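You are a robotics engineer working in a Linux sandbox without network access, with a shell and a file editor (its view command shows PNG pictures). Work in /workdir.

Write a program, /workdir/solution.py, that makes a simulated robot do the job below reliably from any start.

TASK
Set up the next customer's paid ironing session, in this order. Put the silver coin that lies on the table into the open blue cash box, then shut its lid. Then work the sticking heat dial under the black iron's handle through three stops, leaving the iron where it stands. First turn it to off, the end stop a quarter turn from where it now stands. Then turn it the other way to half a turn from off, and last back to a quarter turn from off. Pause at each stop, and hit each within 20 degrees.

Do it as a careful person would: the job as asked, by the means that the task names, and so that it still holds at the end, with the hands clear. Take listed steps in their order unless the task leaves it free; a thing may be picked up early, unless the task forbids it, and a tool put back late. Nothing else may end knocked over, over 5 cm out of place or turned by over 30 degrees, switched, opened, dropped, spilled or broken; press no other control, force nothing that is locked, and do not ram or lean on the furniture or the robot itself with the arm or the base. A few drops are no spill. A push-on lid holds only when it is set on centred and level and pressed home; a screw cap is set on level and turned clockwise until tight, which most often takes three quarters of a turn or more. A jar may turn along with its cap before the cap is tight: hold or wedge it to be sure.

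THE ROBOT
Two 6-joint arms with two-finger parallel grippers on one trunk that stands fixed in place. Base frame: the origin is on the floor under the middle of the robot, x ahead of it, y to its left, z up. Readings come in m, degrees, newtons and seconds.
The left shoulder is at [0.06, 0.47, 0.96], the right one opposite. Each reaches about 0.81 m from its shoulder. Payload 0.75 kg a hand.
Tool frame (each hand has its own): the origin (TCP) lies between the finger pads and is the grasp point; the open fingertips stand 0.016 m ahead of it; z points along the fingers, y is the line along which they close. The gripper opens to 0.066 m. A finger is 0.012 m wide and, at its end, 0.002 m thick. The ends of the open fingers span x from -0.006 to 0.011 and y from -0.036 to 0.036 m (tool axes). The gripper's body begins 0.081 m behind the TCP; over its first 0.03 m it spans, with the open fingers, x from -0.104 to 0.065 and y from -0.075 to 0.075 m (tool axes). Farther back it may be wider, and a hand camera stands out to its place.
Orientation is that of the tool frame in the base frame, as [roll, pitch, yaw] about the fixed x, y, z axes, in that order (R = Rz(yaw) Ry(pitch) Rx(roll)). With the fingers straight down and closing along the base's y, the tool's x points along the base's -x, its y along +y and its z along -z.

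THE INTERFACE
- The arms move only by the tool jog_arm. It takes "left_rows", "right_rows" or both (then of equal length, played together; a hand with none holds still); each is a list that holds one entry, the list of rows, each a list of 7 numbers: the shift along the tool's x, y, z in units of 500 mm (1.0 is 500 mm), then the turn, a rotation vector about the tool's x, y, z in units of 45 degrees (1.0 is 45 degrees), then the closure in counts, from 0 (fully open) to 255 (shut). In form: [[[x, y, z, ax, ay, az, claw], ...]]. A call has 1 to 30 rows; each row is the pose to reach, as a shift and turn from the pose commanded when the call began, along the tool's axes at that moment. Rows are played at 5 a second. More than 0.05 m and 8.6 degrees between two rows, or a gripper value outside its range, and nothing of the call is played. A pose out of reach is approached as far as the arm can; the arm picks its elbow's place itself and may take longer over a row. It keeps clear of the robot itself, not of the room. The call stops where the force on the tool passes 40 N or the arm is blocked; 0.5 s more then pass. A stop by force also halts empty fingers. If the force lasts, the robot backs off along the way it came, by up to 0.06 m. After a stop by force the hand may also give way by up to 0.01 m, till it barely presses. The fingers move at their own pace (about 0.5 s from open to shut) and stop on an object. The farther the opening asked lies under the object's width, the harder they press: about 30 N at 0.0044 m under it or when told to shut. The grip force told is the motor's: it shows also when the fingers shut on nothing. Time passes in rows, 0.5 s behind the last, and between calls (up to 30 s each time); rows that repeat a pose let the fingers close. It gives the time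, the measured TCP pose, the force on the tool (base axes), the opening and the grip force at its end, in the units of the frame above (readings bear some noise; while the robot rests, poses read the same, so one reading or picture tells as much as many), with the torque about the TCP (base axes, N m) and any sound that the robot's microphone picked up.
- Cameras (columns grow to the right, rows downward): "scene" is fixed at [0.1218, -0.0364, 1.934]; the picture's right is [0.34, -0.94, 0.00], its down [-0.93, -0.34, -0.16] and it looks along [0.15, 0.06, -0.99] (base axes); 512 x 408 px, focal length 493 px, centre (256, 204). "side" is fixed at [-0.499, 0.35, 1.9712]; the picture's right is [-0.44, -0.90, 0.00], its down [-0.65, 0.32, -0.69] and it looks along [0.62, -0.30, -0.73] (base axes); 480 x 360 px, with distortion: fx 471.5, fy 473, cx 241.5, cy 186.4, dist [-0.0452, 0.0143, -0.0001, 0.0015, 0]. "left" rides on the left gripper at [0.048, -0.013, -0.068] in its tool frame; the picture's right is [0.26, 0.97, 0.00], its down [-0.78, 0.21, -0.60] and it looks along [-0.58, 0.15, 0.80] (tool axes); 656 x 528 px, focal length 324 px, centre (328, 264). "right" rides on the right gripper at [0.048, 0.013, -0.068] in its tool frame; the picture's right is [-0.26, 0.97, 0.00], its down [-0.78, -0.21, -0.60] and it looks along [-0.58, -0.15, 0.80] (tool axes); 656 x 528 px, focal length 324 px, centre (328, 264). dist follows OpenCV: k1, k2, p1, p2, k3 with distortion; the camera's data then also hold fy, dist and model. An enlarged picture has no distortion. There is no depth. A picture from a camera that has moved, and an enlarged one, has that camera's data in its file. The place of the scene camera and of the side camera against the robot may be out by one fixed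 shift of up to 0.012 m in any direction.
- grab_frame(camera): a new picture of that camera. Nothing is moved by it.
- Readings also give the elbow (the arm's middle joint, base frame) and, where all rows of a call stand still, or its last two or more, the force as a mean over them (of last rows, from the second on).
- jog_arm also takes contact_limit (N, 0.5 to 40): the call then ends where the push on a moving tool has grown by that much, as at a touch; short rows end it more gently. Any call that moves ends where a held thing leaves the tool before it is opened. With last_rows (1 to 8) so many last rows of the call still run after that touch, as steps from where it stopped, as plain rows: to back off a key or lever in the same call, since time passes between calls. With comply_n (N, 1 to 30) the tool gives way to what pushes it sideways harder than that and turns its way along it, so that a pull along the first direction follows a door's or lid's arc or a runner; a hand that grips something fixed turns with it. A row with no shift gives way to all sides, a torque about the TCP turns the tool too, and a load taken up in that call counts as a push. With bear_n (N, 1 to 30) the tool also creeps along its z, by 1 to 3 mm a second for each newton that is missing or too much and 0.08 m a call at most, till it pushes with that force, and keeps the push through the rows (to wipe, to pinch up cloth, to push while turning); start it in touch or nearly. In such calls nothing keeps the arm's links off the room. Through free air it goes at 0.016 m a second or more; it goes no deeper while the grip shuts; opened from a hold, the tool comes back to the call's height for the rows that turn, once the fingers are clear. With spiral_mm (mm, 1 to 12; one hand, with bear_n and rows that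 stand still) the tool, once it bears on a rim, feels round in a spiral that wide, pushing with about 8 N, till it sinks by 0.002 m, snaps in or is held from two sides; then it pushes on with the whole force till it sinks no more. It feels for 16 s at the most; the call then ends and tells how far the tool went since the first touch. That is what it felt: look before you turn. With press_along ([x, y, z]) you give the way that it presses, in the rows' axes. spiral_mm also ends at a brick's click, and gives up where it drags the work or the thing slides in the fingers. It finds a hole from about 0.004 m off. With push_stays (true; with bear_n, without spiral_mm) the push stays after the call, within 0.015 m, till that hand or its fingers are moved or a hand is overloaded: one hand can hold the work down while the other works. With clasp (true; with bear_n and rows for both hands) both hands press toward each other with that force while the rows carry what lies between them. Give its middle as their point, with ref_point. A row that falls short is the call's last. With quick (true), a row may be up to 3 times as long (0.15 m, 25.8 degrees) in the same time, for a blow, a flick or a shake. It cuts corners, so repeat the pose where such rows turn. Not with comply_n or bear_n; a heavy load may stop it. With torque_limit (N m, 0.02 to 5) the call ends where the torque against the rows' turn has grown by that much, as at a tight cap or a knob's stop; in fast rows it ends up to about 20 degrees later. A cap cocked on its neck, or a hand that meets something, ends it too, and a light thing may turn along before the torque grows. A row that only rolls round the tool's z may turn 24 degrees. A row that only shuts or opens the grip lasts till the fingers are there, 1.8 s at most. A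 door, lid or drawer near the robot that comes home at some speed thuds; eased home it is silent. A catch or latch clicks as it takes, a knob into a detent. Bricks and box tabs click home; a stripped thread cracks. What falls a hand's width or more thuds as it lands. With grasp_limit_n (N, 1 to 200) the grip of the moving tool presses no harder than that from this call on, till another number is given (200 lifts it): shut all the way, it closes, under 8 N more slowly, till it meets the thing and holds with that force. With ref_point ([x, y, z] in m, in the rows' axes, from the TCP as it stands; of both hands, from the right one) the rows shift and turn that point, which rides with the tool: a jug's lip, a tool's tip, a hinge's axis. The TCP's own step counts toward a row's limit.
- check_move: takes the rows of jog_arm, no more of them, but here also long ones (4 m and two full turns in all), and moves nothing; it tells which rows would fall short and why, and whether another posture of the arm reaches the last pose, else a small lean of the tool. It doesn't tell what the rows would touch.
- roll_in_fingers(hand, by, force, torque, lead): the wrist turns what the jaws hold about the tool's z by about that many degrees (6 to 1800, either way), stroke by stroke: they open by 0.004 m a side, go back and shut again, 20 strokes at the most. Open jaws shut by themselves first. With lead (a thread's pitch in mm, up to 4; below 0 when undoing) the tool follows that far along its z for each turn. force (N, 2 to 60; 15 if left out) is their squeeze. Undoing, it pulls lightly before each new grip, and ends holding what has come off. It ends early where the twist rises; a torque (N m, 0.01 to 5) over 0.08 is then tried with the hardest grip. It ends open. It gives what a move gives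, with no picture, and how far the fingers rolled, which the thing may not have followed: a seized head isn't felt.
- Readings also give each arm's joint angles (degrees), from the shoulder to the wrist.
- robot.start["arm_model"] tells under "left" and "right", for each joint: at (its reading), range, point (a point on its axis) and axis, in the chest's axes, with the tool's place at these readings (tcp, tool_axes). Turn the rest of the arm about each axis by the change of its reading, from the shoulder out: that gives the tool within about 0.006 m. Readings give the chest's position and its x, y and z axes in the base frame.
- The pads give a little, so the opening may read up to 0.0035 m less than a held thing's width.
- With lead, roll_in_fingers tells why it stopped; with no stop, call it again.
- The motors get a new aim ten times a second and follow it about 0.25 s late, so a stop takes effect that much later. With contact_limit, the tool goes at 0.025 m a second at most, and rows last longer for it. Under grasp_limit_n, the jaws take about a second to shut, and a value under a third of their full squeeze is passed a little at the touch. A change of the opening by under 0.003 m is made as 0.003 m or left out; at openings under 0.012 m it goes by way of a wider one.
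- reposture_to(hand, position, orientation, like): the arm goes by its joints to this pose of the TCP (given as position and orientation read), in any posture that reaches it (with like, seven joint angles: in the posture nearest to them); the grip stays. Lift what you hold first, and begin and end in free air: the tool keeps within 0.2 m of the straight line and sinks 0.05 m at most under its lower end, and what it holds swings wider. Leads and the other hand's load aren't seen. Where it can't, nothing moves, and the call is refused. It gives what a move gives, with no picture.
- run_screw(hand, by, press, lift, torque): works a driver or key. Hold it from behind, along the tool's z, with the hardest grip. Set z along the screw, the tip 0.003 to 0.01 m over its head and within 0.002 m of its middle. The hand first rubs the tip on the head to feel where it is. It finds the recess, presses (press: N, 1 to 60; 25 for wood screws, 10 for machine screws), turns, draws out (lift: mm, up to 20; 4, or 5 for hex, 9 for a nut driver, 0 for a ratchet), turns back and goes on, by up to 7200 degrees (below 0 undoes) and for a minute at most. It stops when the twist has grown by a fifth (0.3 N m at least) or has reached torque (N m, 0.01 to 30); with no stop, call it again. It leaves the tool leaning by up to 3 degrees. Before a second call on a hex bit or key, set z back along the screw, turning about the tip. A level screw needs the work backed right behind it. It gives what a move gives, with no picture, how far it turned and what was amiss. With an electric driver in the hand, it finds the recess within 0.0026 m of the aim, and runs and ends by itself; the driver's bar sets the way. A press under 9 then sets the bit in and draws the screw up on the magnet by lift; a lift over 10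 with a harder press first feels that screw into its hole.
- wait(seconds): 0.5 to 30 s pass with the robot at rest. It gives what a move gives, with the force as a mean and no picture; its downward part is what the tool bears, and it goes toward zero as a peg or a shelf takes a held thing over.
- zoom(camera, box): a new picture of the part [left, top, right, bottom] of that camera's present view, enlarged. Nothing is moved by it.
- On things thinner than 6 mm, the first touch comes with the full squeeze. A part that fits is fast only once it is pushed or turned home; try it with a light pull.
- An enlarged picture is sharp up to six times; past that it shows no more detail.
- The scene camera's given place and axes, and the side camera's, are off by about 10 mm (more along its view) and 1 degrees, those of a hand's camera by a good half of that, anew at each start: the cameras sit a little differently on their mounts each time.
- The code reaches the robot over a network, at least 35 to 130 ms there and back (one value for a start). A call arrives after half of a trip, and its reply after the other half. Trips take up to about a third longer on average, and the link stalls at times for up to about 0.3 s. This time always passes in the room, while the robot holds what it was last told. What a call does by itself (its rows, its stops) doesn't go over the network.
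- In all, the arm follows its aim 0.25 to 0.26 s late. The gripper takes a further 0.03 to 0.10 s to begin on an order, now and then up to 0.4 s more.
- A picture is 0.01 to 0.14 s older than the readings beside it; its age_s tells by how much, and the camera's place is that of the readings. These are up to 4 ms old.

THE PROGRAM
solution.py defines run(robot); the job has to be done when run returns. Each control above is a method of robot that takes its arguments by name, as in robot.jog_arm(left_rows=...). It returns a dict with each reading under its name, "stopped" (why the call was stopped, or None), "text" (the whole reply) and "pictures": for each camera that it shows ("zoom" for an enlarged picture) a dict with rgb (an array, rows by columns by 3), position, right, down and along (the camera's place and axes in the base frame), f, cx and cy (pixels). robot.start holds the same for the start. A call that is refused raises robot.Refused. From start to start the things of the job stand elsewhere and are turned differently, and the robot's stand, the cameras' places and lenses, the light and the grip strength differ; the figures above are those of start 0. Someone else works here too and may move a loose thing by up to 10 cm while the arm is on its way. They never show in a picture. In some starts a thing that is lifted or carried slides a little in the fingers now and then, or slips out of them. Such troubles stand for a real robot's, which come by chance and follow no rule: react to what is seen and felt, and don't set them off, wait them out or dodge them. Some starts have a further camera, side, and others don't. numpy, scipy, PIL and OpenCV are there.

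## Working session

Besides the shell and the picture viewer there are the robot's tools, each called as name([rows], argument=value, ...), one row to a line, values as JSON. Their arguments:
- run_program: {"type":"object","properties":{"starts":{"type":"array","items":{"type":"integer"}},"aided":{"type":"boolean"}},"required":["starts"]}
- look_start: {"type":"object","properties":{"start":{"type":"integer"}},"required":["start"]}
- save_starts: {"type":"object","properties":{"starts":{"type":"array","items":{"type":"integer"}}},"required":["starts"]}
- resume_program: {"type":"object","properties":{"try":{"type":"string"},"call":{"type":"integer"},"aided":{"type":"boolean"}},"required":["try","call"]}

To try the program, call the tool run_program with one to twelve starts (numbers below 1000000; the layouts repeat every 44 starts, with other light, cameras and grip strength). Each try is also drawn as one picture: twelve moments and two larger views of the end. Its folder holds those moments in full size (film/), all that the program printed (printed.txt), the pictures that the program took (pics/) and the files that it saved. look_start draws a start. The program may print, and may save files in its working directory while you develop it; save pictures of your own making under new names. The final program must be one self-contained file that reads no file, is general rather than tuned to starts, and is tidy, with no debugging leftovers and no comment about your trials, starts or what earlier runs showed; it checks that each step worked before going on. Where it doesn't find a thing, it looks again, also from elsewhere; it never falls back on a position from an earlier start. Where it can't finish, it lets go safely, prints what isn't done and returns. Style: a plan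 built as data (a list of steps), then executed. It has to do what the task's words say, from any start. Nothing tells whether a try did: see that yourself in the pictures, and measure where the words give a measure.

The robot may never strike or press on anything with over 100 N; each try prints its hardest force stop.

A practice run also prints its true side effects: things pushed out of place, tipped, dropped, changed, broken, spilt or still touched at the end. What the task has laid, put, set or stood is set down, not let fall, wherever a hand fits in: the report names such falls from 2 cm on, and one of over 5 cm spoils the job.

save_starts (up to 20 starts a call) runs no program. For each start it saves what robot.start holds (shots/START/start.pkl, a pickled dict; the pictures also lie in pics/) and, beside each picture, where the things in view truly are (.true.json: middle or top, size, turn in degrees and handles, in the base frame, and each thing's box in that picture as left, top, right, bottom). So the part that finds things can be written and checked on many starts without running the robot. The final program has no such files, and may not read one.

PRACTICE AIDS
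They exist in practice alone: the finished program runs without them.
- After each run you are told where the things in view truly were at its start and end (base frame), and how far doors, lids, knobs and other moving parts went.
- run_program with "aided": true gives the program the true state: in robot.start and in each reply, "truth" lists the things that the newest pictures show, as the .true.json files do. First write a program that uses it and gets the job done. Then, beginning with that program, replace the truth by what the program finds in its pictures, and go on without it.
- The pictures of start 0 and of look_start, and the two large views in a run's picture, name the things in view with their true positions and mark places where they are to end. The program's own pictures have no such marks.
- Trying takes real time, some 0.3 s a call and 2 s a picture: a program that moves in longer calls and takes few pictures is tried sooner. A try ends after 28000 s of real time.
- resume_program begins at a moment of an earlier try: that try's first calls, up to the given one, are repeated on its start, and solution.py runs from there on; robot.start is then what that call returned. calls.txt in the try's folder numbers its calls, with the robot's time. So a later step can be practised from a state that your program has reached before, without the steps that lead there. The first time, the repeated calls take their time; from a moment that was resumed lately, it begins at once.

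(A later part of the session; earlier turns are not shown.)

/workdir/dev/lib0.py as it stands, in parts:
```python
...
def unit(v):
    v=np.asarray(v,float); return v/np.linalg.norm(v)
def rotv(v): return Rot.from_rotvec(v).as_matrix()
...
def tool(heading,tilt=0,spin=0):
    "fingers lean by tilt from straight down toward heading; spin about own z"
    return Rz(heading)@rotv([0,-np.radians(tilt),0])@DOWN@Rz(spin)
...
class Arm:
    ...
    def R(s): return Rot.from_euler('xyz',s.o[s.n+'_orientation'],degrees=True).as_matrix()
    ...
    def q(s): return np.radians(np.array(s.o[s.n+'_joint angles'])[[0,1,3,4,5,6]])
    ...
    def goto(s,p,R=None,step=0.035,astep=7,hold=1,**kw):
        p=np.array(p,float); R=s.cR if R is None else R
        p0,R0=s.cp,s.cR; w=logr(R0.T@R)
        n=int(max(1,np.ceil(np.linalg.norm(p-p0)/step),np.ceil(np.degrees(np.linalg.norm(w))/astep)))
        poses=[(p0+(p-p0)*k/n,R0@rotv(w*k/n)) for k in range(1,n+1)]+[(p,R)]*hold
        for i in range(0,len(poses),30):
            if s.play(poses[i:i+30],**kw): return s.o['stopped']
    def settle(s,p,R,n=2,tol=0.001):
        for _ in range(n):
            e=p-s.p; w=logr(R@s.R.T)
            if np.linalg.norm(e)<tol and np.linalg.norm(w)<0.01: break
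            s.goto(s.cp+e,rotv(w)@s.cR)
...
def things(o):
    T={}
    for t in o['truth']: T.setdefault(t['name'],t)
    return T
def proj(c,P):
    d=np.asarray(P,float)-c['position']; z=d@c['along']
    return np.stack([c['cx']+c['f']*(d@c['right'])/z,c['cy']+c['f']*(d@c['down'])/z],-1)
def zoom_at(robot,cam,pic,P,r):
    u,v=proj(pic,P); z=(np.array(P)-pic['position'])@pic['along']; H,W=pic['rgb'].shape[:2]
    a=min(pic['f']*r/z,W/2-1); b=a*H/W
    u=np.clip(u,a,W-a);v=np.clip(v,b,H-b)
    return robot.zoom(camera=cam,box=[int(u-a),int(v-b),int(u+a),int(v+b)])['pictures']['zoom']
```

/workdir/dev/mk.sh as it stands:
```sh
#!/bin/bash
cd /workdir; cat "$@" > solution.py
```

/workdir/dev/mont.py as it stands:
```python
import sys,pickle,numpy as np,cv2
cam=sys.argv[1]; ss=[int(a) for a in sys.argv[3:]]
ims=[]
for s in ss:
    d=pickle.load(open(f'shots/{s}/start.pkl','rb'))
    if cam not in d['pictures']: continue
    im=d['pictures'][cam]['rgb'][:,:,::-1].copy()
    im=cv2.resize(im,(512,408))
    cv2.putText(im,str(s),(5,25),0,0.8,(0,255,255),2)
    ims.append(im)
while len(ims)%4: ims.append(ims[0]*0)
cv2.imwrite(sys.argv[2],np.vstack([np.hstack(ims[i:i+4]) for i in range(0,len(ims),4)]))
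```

View /workdir/dev/t.png

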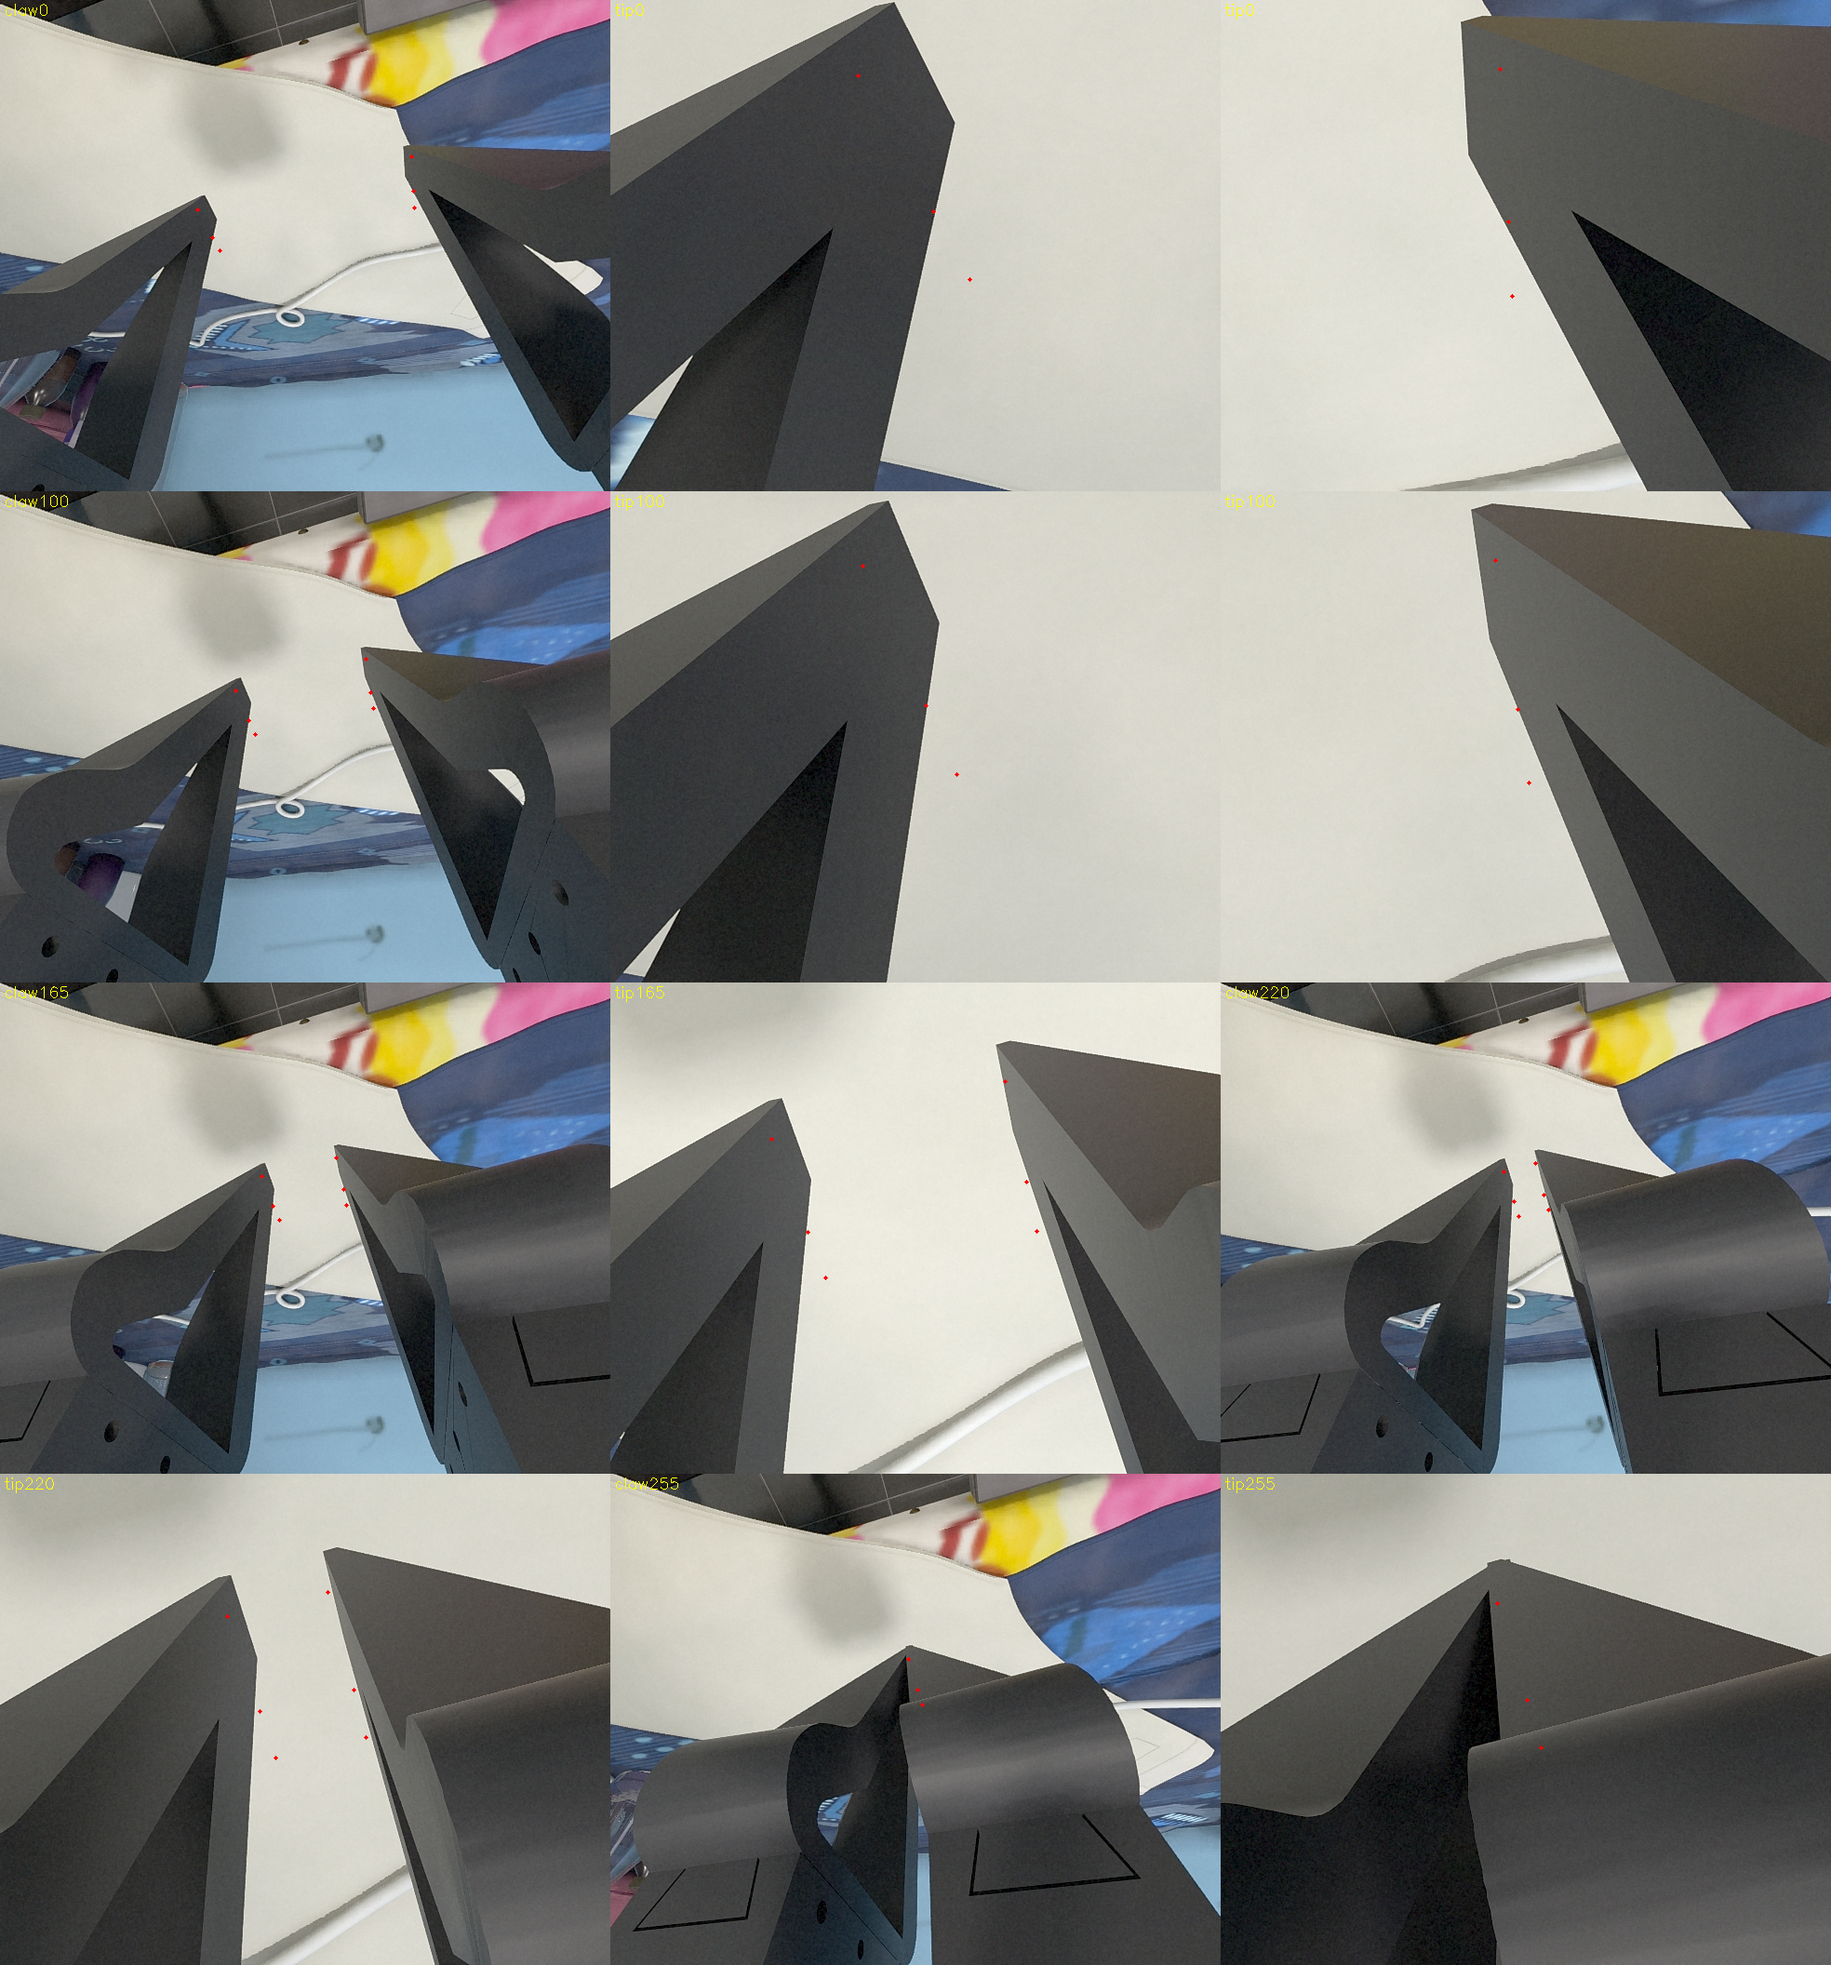

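View /workdir/dev/t2.png

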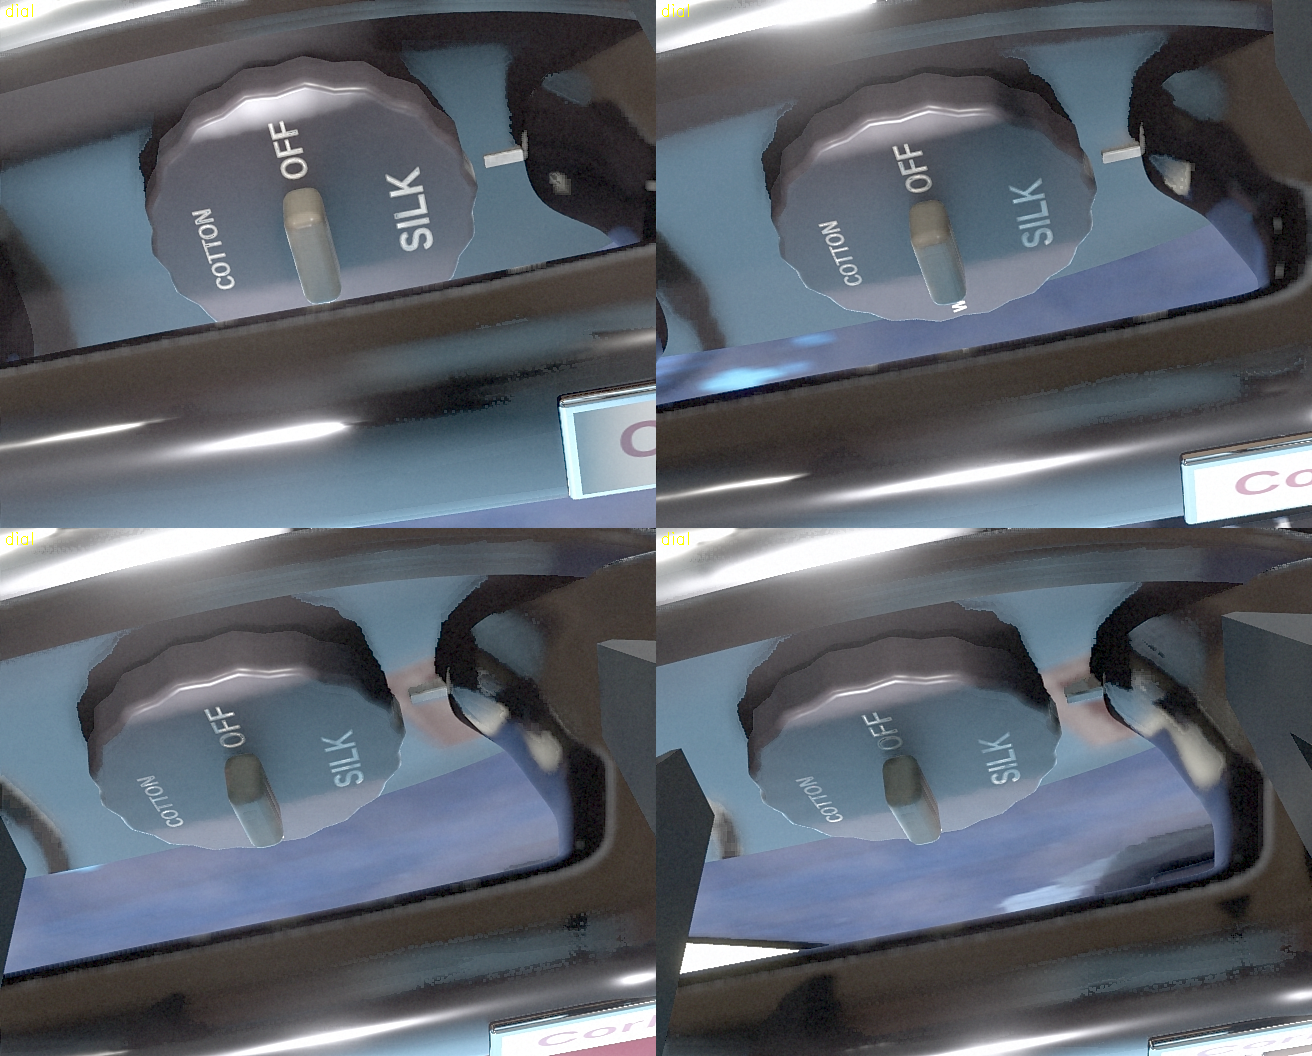

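```bash
cd /workdir; cat > dev/tips.py <<'E'
import sys; sys.path.insert(0,'dev')
from lib0 import *
from scipy.optimize import least_squares
log=pickle.load(open('runs/009_start17/cal.pkl','rb'))
Z=[l for l in log if l['tag'].startswith('tip')]
obs={'A':[(0,-1,306,2),(1,1,258.6,23.4),(2,-1,299.3,9.7),(3,1,269.2,19.3),(4,-1,184.5,124.6),(4,1,414,67.2),(5,-1,247.6,109.8),(5,1,347.5,84.3)],
'B':[(0,-1,370.5,131.8),(1,1,266,166.8),(2,-1,353.5,141.5),(3,1,289.4,159.5),(4,-1,215.4,211.7),(4,1,433.2,159.7),(5,-1,276.3,198)],
'H':[(0,-1,238.8,244.5),(1,1,377.6,226.3),(2,-1,254.7,246.6),(3,1,360.6,228.6),(4,-1,164.3,278.7),(4,1,466,214),(5,-1,236,262)]}
for k,o in obs.items():
    def res(x):
        return np.concatenate([proj(Z[i]['pic'],Z[i]['p']+Z[i]['R']@[x[0],x[1]+s*(Z[i]['w']/2+x[3]),x[2]])-[u,v] for i,s,u,v in o])
    r=least_squares(res,[0,0,0.016,0],x_scale=0.001); print(k,r.x*1000,r.fun.round(1))
for s in range(0,6):
    d=pickle.load(open(f'shots/{s}/start.pkl','rb'))
    for h in ('left','right'):
        p=d['pictures'][h]; R=Rot.from_euler('xyz',d[h+'_orientation'],degrees=True).as_matrix()
        print(s,h,R.T@(p['position']-d[h+'_position']),R.T@p['along'],R.T@p['right'],p['f'],p['cx'],p['rgb'].shape,'dist' in p)
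for s in list(range(44))+[44,88,132,45,89]:
    d=pickle.load(open(f'shots/{s}/start.pkl','rb')); print([(c,round(p['f']),'dist' in p) for c,p in d['pictures'].items()],end='; ')
E
python3 dev/tips.py; python3 dev/mont.py right dev/m0.png $(seq 0 11)
```

```text
A [11.1104 -0.0624 25.2268 -0.0899] [ 1.4  5.  -1.8 -2.3 -1.4  1.1  0.  -2.4 -0.5 -1.   0.2 -1.8  2.5 -0.   0.5  0.7]
B [ 1.0869 -0.2002 25.2709 -0.0901] [ 1.8  4.7 -1.1 -3.1 -1.4  0.8 -0.2 -2.8 -0.2 -0.3 -0.1 -0.1  1.6  0.9]
H [ 5.0482 -0.2221  7.4243  1.6978] [ 2.4  7.  -1.6 -3.8 -1.4  2.7  0.1 -4.   0.  -0.3 -1.3 -4.4  2.2  2.3]
0 left [ 0.0475 -0.0129 -0.0669] [-0.5778  0.1519  0.8019] [0.2555 0.9667 0.001 ] 323.8 328.0 (528, 656, 3) False
0 right [ 0.0472  0.012  -0.0673] [-0.5777 -0.1536  0.8016] [-0.2567  0.9665  0.0002] 323.8 328.0 (528, 656, 3) False
1 left [ 0.0472 -0.0122 -0.0667] [-0.5758  0.1529  0.8031] [ 0.2565  0.9665 -0.    ] 323.8 328.0 (528, 656, 3) False
1 right [ 0.0474  0.0137 -0.0669] [-0.5751 -0.1536  0.8035] [-0.2569  0.9664  0.0008] 323.8 328.0 (528, 656, 3) False
2 left [ 0.0481 -0.0133 -0.0669] [-0.5778  0.1531  0.8016] [ 0.2561  0.9667 -0.0001] 323.8 328.0 (528, 656, 3) False
2 right [ 0.0477  0.0123 -0.0673] [-0.5765 -0.1535  0.8026] [-0.2573  0.9663 -0.0001] 323.8 328.0 (528, 656, 3) False
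3 left [ 0.0475 -0.0133 -0.0665] [-0.5769  0.1516  0.8026] [0.2561 0.9667 0.0015] 323.8 328.0 (528, 656, 3) False
3 right [ 0.0473  0.0117 -0.067 ] [-0.5768 -0.1529  0.8025] [-0.2557  0.9667  0.0004] 323.8 328.0 (528, 656, 3) False
4 left [ 0.0481 -0.0125 -0.0669] [-0.5768  0.1531  0.8024] [ 0.2557  0.9667 -0.0007] 323.8 328.0 (528, 656, 3) False
4 right [ 0.0482  0.0126 -0.0668] [-0.5764 -0.151   0.803 ] [-0.2549  0.967  -0.0012] 323.8 328.0 (528, 656, 3) False
5 left [ 0.0461 -0.0128 -0.0655] [-0.5759  0.1551  0.8027] [ 0.2578  0.9663 -0.0018] 323.8 328.0 (528, 656, 3) False
5 right [ 0.0472  0.0127 -0.0673] [-0.5772 -0.1508  0.8027] [-0.2554  0.9668 -0.0021] 323.8 328.0 (528, 656, 3) False
[('scene', 493, False), ('right', 324, False), ('left', 324, False), ('side', 472, True)]; [('scene', 550, False), ('right', 324, False), ('left', 324, False), ('side', 392, True)]; [('scene', 406, False), ('right', 324, False), ('left', 324, False), ('side', 333, True)]; [('scene', 483, False), ('right', 324, False), ('left', 324, False), ('side', 451, True)]; [('scene', 411, False), ('right', 324, False), ('left', 324, False), ('side', 472, True)]; [('scene', 457, False), ('right', 324, False), ('left', 324, False), ('side', 372, True)]; [('scene', 473, False), ('right', 324, False), ('left', 324, False), ('side', 472, True)]; [('scene', 560, False), ('right', 324, False), ('left', 324, False), ('side', 472, True)]; [('scene', 465, False), ('right', 324, False), ('left', 324, False), ('side', 415, True)]; [('scene', 432, False), ('right', 324, False), ('left', 324, False), ('side', 438, True)]; [('scene', 456, False), ('right', 324, False), ('left', 324, False), ('side', 449, True)]; [('scene', 395, False), ('right', 324, False), ('left', 324, False), ('side', 472, True)]; [('scene',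 560, False), ('right', 324, False), ('left', 324, False), ('side', 394, True)]; [('scene', 479, False), ('right', 324, False), ('left', 324, False), ('side', 472, True)]; [('scene', 478, False), ('right', 324, False), ('left', 324, False), ('side', 414, True)]; [('scene', 407, False), ('right', 324, False), ('left', 324, False), ('side', 390, True)]; [('scene', 384, False), ('right', 324, False), ('left', 324, False), ('side', 472, True)]; [('scene', 510, False), ('right', 324, False), ('left', 324, False), ('side', 408, True)]; [('scene', 560, False), ('right', 324, False), ('left', 324, False), ('side', 406, True)]; [('scene', 456, False), ('right', 324, False), ('left', 324, False), ('side', 439, True)]; [('scene', 433, False), ('right', 324, False), ('left', 324, False), ('side', 426, True)]; [('scene', 372, False), ('right', 324, False), ('left', 324, False), ('side', 405, True)]; [('scene', 492, False), ('right', 324, False), ('left', 324, False), ('side', 472, True)]; [('scene', 432, False), ('right', 324, False), ('left', 324, False), ('side', 339, True)]; [('scene', 426, False), ('right', 324, False), ('left', 324, False), ('side', 397, True)]; [('scene', 387, False), ('right', 324, False), ('left', 324, False), ('side', 472, True)]; [('scene', 560, False), ('right', 324, False), ('left', 324, False), ('side', 472, True)]; [('scene', 560, False), ('right', 324, False), ('left', 324, False), ('side', 369, True)]; [('scene', 352, False), ('right', 324, False), ('left', 324, False), ('side', 472, True)]; [('scene', 482, False), ('right', 324, False), ('left', 324, False), ('side', 423, True)]; [('scene', 396, False), ('right', 324, False), ('left', 324, False), ('side', 422, True)]; [('scene', 455, False), ('right', 324, False), ('left', 324, False), ('side', 472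, True)]; [('scene', 538, False), ('right', 324, False), ('left', 324, False), ('side', 456, True)]; [('scene', 560, False), ('right', 324, False), ('left', 324, False), ('side', 430, True)]; [('scene', 504, False), ('right', 324, False), ('left', 324, False), ('side', 472, True)]; [('scene', 436, False), ('right', 324, False), ('left', 324, False), ('side', 472, True)]; [('scene', 444, False), ('right', 324, False), ('left', 324, False), ('side', 467, True)]; [('scene', 489, False), ('right', 324, False), ('left', 324, False), ('side', 432, True)]; [('scene', 505, False), ('right', 324, False), ('left', 324, False), ('side', 472, True)]; [('scene', 407, False), ('right', 324, False), ('left', 324, False), ('side', 472, True)]; [('scene', 541, False), ('right', 324, False), ('left', 324, False), ('side', 456, True)]; [('scene', 466, False), ('right', 324, False), ('left', 324, False), ('side', 472, True)]; [('scene', 560, False), ('right', 324, False), ('left', 324, False), ('side', 472, True)]; [('scene', 505, False), ('right', 324, False), ('left', 324, False), ('side', 416, True)]; [('scene', 405, False), ('right', 324, False), ('left', 324, False), ('side', 472, True)]; [('scene', 489, False), ('right', 324, False), ('left', 324, False), ('side', 472, True)]; [('scene', 560, False), ('right', 324, False), ('left', 324, False), ('side', 472, True)]; [('scene', 535, False), ('right', 324, False), ('left', 324, False), ('side', 472, True)]; [('scene', 534, False), ('right', 324, False), ('left', 324, False), ('side', 385, True)]; 
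```

View /workdir/dev/m0.png

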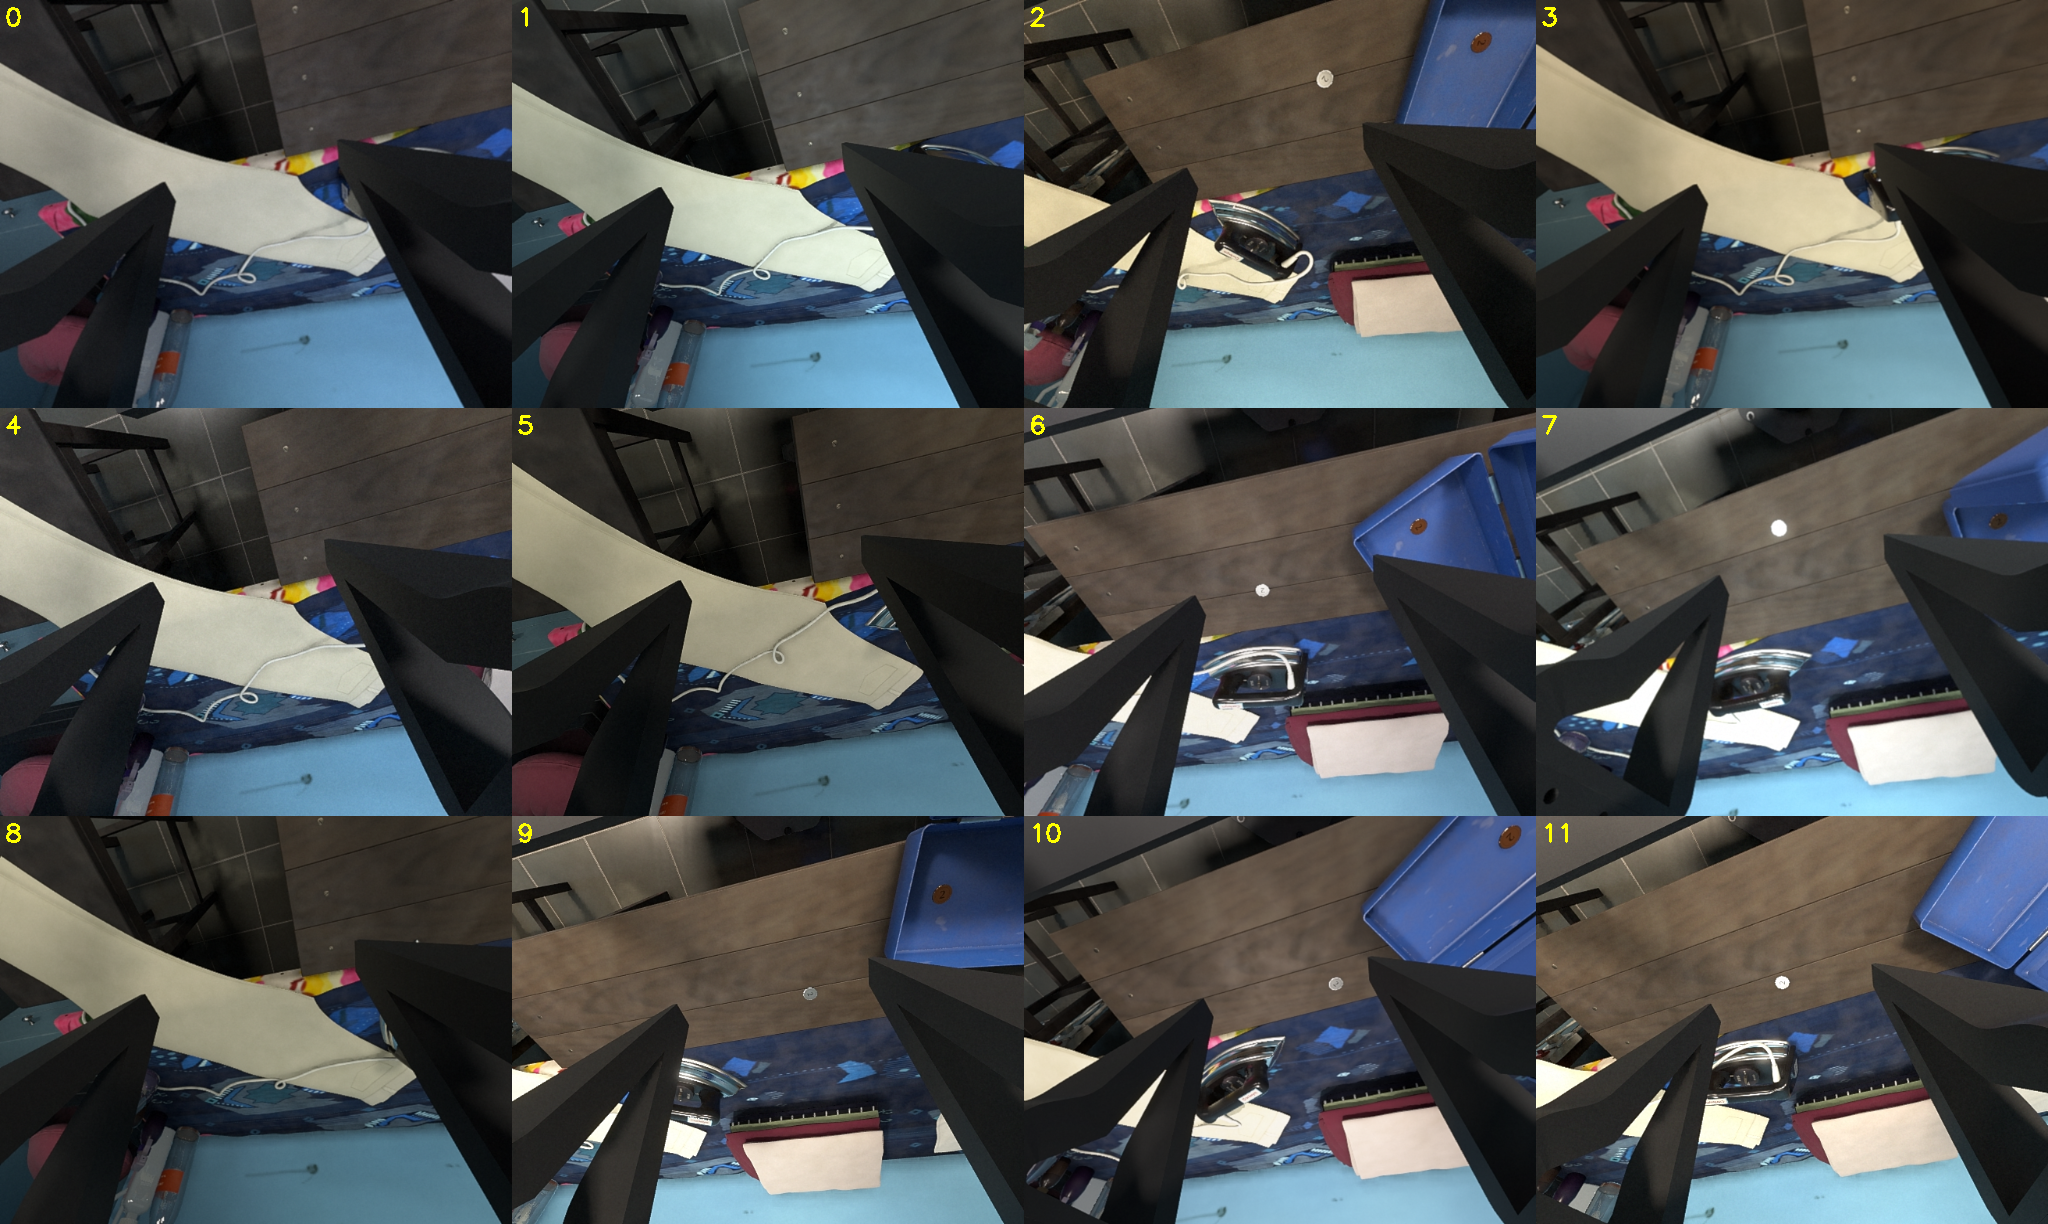

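```bash
cd /workdir; cat > dev/tips2.py <<'E'
import sys; sys.path.insert(0,'dev')
from lib0 import *
from scipy.optimize import least_squares
log=pickle.load(open('runs/009_start17/cal.pkl','rb'))
Z=[l for l in log if l['tag'].startswith('tip')]
off=np.array([0.0001,-0.0001,0.0092])
def P(i,s,x): return proj(Z[i]['pic'],Z[i]['p']+Z[i]['R']@(off+[x[0],s*(Z[i]['w']/2+x[1]),x[2]]))
def line(obs,a):
    def res(x):
        o=[]
        for i,s,u,v in obs:
            p0=P(i,s,a);p1=P(i,s,[x[0],x[1],-0.02]);d=unit(p1-p0);o.append(d[0]*(v-p0[1])-d[1]*(u-p0[0]))
        return o
    r=least_squares(res,[0,0.001],x_scale=0.001); print(r.x*1000,r.fun.round(1))
line([(0,-1,290.8,495),(1,1,458.3,527),(2,-1,296.2,527),(3,1,438,527),(4,-1,184.5,527),(4,1,574.5,527)],[0.001,0,0.016])
line([(0,-1,0,144.5),(1,1,656,29.8),(2,-1,0,169),(3,1,656,49),(4,-1,0,222.4),(4,1,656,99)],[0.011,0.0013,0.016])
E
python3 dev/tips2.py
```

```text
[-11.0935   3.4162] [  4.3  10.1   3.2  10.5   4.9 -11.6]
[19.3024 14.1133] [ 8.9  5.7 -4.   0.4  1.6 -2.8]
```

```bash
cd /workdir; cat > dev/fing.py <<'E'
import sys; sys.path.insert(0,'dev')
from lib0 import *
from scipy.optimize import least_squares, minimize
from scipy.ndimage import map_coordinates
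def mount(side):
    s=1 if side=='right' else -1
    al=unit([-0.5767,-0.153*s,0.8025]); r=unit([-0.2564*s,0.9666,0]); r=unit(r-al*(r@al))
    return dict(position=np.array([0.048,0.013*s,-0.068]),right=r,down=np.cross(al,r),along=al,f=323.8,cx=328.,cy=264.)
def camR(p): return np.array([p['right'],p['down'],p['along']]).T
def moved(p,x):
    R=rotv(x[3:6])@camR(p) if len(x)>3 else camR(p); q=dict(p); q['position']=p['position']+x[:3]; q['right'],q['down'],q['along']=R.T; return q
SH=np.array([0.0193,0.0141,-0.0111,0.0034,0.001])
def outline(w,sh=SH):
    P=[];D=[]
    for s in (-1,1):
        V=np.array([[sh[0],sh[1],-0.02],[0.011,0.0013,0.016],[0.011,0,0.016],[sh[4],0,0.016],[sh[2],sh[3],-0.02]]); V[:,1]=s*(V[:,1]+w/2)
        for a,b,n in ((0,1,14),(2,3,10),(3,4,14)):
            for t in (np.arange(n)+.5)/n:
                P.append(V[a]+(V[b]-V[a])*t); D.append(unit(V[b]-V[a])*(-s))
    return np.array(P),np.array(D)
def grads(rgb,sig):
    g=cv2.GaussianBlur(np.log(rgb.astype(np.float32).max(2)+10),(0,0),sig)
    return np.stack([cv2.Sobel(g,cv2.CV_32F,1,0),cv2.Sobel(g,cv2.CV_32F,0,1)],-1)*sig*0.31
def samp(im,uv):
    sh=uv.shape[:-1]; u=(uv.reshape(-1,2)-0.5).astype(np.float32)
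    n=len(u); m=-(-n//1000)*1000; u=np.vstack([u,np.zeros((m-n,2),np.float32)]).reshape(-1,1000,2)
    o=cv2.remap(im,u,None,cv2.INTER_LINEAR); return o.reshape(m,*im.shape[2:])[:n].reshape(*sh,*im.shape[2:])
def normals(cam,P,D):
    t=proj(cam,P+D*1e-4)-proj(cam,P); t/=np.linalg.norm(t,axis=-1,keepdims=True); return np.stack([t[...,1],-t[...,0]],-1)
def calib(rgb,side,w,sh=SH):
    cam=mount(side); P,D=outline(w,sh); N=normals(cam,P,D)
    r=np.arange(-0.016,0.0161,0.001); G=np.stack(np.meshgrid(r,r,r),-1).reshape(-1,3)
    g=grads(rgb,2.5); sc=np.clip((samp(g,proj(cam,P[None]-G[:,None]))*N).sum(-1),-0.1,0.3).mean(1)
    x=np.r_[G[sc.argmax()],0,0,0]; best=sc.max()
    g=grads(rgb,1.0)
    for it,R in enumerate((4,2.5,2)):
        c=moved(cam,x); uv=proj(c,P); N=normals(c,P,D); o=np.arange(-R,R+.01,0.25)
        e=(samp(g,uv[:,None]+o[None,:,None]*N[:,None])*N[:,None]).sum(-1); k=e.argmax(1); ok=e.max(1)>0.08
        tgt=(uv+o[k][:,None]*N)[ok]; Nn=N[ok]; Pp=P[ok]
        r=least_squares(lambda x:np.r_[((proj(moved(cam,x),Pp)-tgt)*Nn).sum(1)/0.4,x[3:]/0.008],x,x_scale=[.001]*3+[.01]*3,loss='soft_l1'); x=r.x
    return x,best,ok,tgt,Nn,np.sqrt(np.mean(r.fun**2))*0.4
if __name__=='__main__':
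    data=[]
    for s in list(range(44))+[44,88,132,45,89]:
        d=pickle.load(open(f'shots/{s}/start.pkl','rb'))
        for h in ('left','right'): data.append((s,h,d['pictures'][h]['rgb'],d[h+'_grip_width']))
    sh=SH.copy()
    for it in range(2):
        R=[calib(rgb,h,w,sh) for s,h,rgb,w in data]
        good=[i for i,r in enumerate(R) if r[2].mean()>0.9]
        def res(v):
            out=[]
            for i in good[::2]:
                x0,_,ok,tgt,Nn,_=R[i]; P,_=outline(data[i][3],v); cam=mount(data[i][1])
                f=lambda x:np.r_[((proj(moved(cam,x),P[ok])-tgt)*Nn).sum(1)/0.4,x[3:]/0.008]
                f0=f(x0); J=np.array([(f(x0+e*1e-5)-f0)/1e-5 for e in np.eye(6)]).T
                out.append(f0-J@np.linalg.lstsq(J,f0,rcond=None)[0])
            return np.concatenate(out)
        r=least_squares(res,sh,x_scale=0.001,loss='soft_l1',diff_step=1e-3); sh=r.x; print(len(good),sh*1000,np.sqrt(np.mean(r.fun**2))*.4)
    X=np.array([r[0] for r in R])
    for (s,h,_,_),r in list(zip(data,R))[:30]: print(s,h,(r[0][:3]*1000).round(1),np.degrees(r[0][3:]).round(2),round(r[1],2),r[2].mean().round(2),round(r[5],2))
    for k in (0,1): print(X[k::2].mean(0)*1000,X[k::2].std(0)*1000,np.abs(X[k::2]).max(0)*1000)
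    print(sorted([round(r[1],2) for r in R])[:10])
E
time python3 dev/fing.py
```

```text
75 [ 18.8258  15.5392 -10.5023   2.8359   0.9997] 0.45580081639261966
74 [ 18.8898  15.4892 -10.452    2.8192   1.0038] 0.46784343363566655
0 left [ 2.8  3.3 -4.4] [ 0.07 -0.93  0.43] 0.21 0.75 0.44
0 right [ 4.   0.8 -0. ] [-0.43 -0.17 -0.08] 0.28 0.95 0.49
1 left [-0.2  2.1 11.6] [0.63 0.32 0.11] 0.24 0.86 0.51
1 right [1.5 4.6 4.9] [-0.41  0.12  0.08] 0.29 0.97 0.43
2 left [ 5.9  5.4 -7.2] [ 1.   -0.35 -0.12] 0.29 0.99 0.47
2 right [-1.   0.3 -1.4] [-0.08 -0.43  0.18] 0.27 0.93 0.37
3 left [ 1.5 -0.1  9.5] [-0.09 -0.04 -0.32] 0.25 0.88 0.54
3 right [3.2 2.  2.5] [ 0.2   0.25 -0.5 ] 0.25 0.88 0.54
4 left [-3.9  6.9  8.9] [-0.83  0.15 -0.35] 0.26 0.92 0.56
4 right [ 1.3  5.  -1.8] [-0.2  -0.66 -0.09] 0.3 1.0 0.33
5 left [12.  -8.3 -9.5] [-0.58  0.22  0.02] 0.27 0.97 0.98
5 right [ 0.8 -2.9  1. ] [-0.3  -0.61 -0.1 ] 0.3 1.0 0.39
6 left [2.9 4.8 6.5] [-0.78  0.74  0.74] 0.23 0.75 1.03
6 right [ 4.8 -1.5  2.9] [ 0.16  0.43 -0.47] 0.3 1.0 0.29
7 left [-1.  -0.  -1.8] [ 0.92 -0.01  0.2 ] 0.25 0.88 0.47
7 right [ 3.2 -4.4 -8.3] [ 0.02 -0.02  0.01] 0.28 0.95 0.34
8 left [ 2.7 -2.6  1.2] [ 0.71  0.45 -0.56] 0.25 0.93 0.45
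8 right [-5.4 -0.5 13.7] [-0.1  -0.63  0.43] 0.29 0.97 0.28
9 left [3.8 0.5 7.7] [ 0.44 -0.03 -0.61] 0.24 0.88 0.54
9 right [ 1.9 -2.6  8.7] [-0.28 -0.18  0.1 ] 0.27 0.92 0.36
10 left [-7.3  2.5  2.4] [ 0.5  -0.53  0.5 ] 0.27 0.87 0.54
10 right [ 6.5 -1.1 -4.5] [0.06 0.25 0.7 ] 0.28 0.93 0.32
11 left [ 8.1 -3.9  0.4] [ 0.36 -0.05 -0.22] 0.25 0.95 0.52
11 right [ 8.3  1.8 -5.2] [-0.13  0.5   0.72] 0.27 0.93 0.42
12 left [ 4.  -0.7  2.9] [-0.02  0.29 -0.34] 0.29 0.99 0.35
12 right [-1.9 -0.3  5.3] [-0.   -0.   -0.53] 0.3 0.99 0.45
13 left [4.6 5.5 4.3] [ 0.09  0.14 -0.43] 0.25 0.89 0.41
13 right [15.4 -0.9 -5.6] [ 0.04  0.53 -0.22] 0.29 0.97 0.29
14 left [ 6.8 -2.1 -3.5] [-0.03 -0.08 -0.85] 0.25 0.93 0.45
14 right [ 2.1 -3.3  1.5] [ 0.15 -0.12  0.06] 0.28 0.95 0.25
[ 3.2401  0.5439 -0.1543  1.3392  1.739  -1.4444] [4.5127 3.7449 6.2481 9.3799 6.5187 6.8255] [12.6995  9.6373 14.2249 29.3512 21.1415 15.7128]
[ 2.4215 -1.005   1.1851 -2.7989 -2.0713  0.3351] [4.7164 3.4851 5.6582 7.0535 6.6954 5.5655] [15.417   9.7424 14.5914 23.0692 16.2888 12.5912]
[np.float64(0.19), np.float64(0.21), np.float64(0.21), np.float64(0.21), np.float64(0.21), np.float64(0.21), np.float64(0.22), np.float64(0.22), np.float64(0.23), np.float64(0.23)]
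real	0m45.297s
user	0m37.098s
sys	0m6.408s
```

```bash
cd /workdir; cat > dev/e4.py <<'E'
def run(robot):
    T=things(robot.start); D=np.array(T["iron's heat dial"]['centre']); C=np.array(T['coin']['centre']); B=np.array(T['cash box']['centre'])
    a=Arm(robot,'right'); l=Arm(robot,'left')
    log=dict(T=T)
    l.goto([0.25,0.56,1.17],tool(0,0)); a.goto([0.25,-0.56,1.17],tool(0,0))
    sp=robot.grab_frame(camera='scene')['pictures']['scene']; log['scene']=sp
    log['iron']=zoom_at(robot,'scene',sp,D+[0,0,0.02],0.19)
    log['iron6']=zoom_at(robot,'scene',sp,D+[0,0,0.02],0.1)
    log['box']=zoom_at(robot,'scene',sp,B+[0,0,0.06],0.27)
    log['coin']=zoom_at(robot,'scene',sp,C,0.1)
    a.goto([D[0]-0.17,D[1],1.02],tool(0,0))
    log['views']=[]
    for dx,dz,t in ((-0.13,0.13,0),(-0.085,0.075,10),(-0.055,0.045,30)):
        p=D+[dx,0,dz];R=tool(0,t); a.goto(p,R); a.settle(p,R,1)
        o=robot.grab_frame(camera='right'); pic=o['pictures']['right']; log['T'].update({k:v for k,v in things(o).items() if k=='iron'})
        log['views'].append(dict(pic=pic,z=zoom_at(robot,'right',pic,D+[-0.008,0,0.015],0.1 if t==0 else 0.065),p=a.p,R=a.R,w=a.w,q=a.q))
    print(log['T'].get('iron'))
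    pickle.dump(log,open('cal.pkl','wb'))
E
dev/mk.sh dev/lib0.py dev/e4.py
```

```text
(no output)
```

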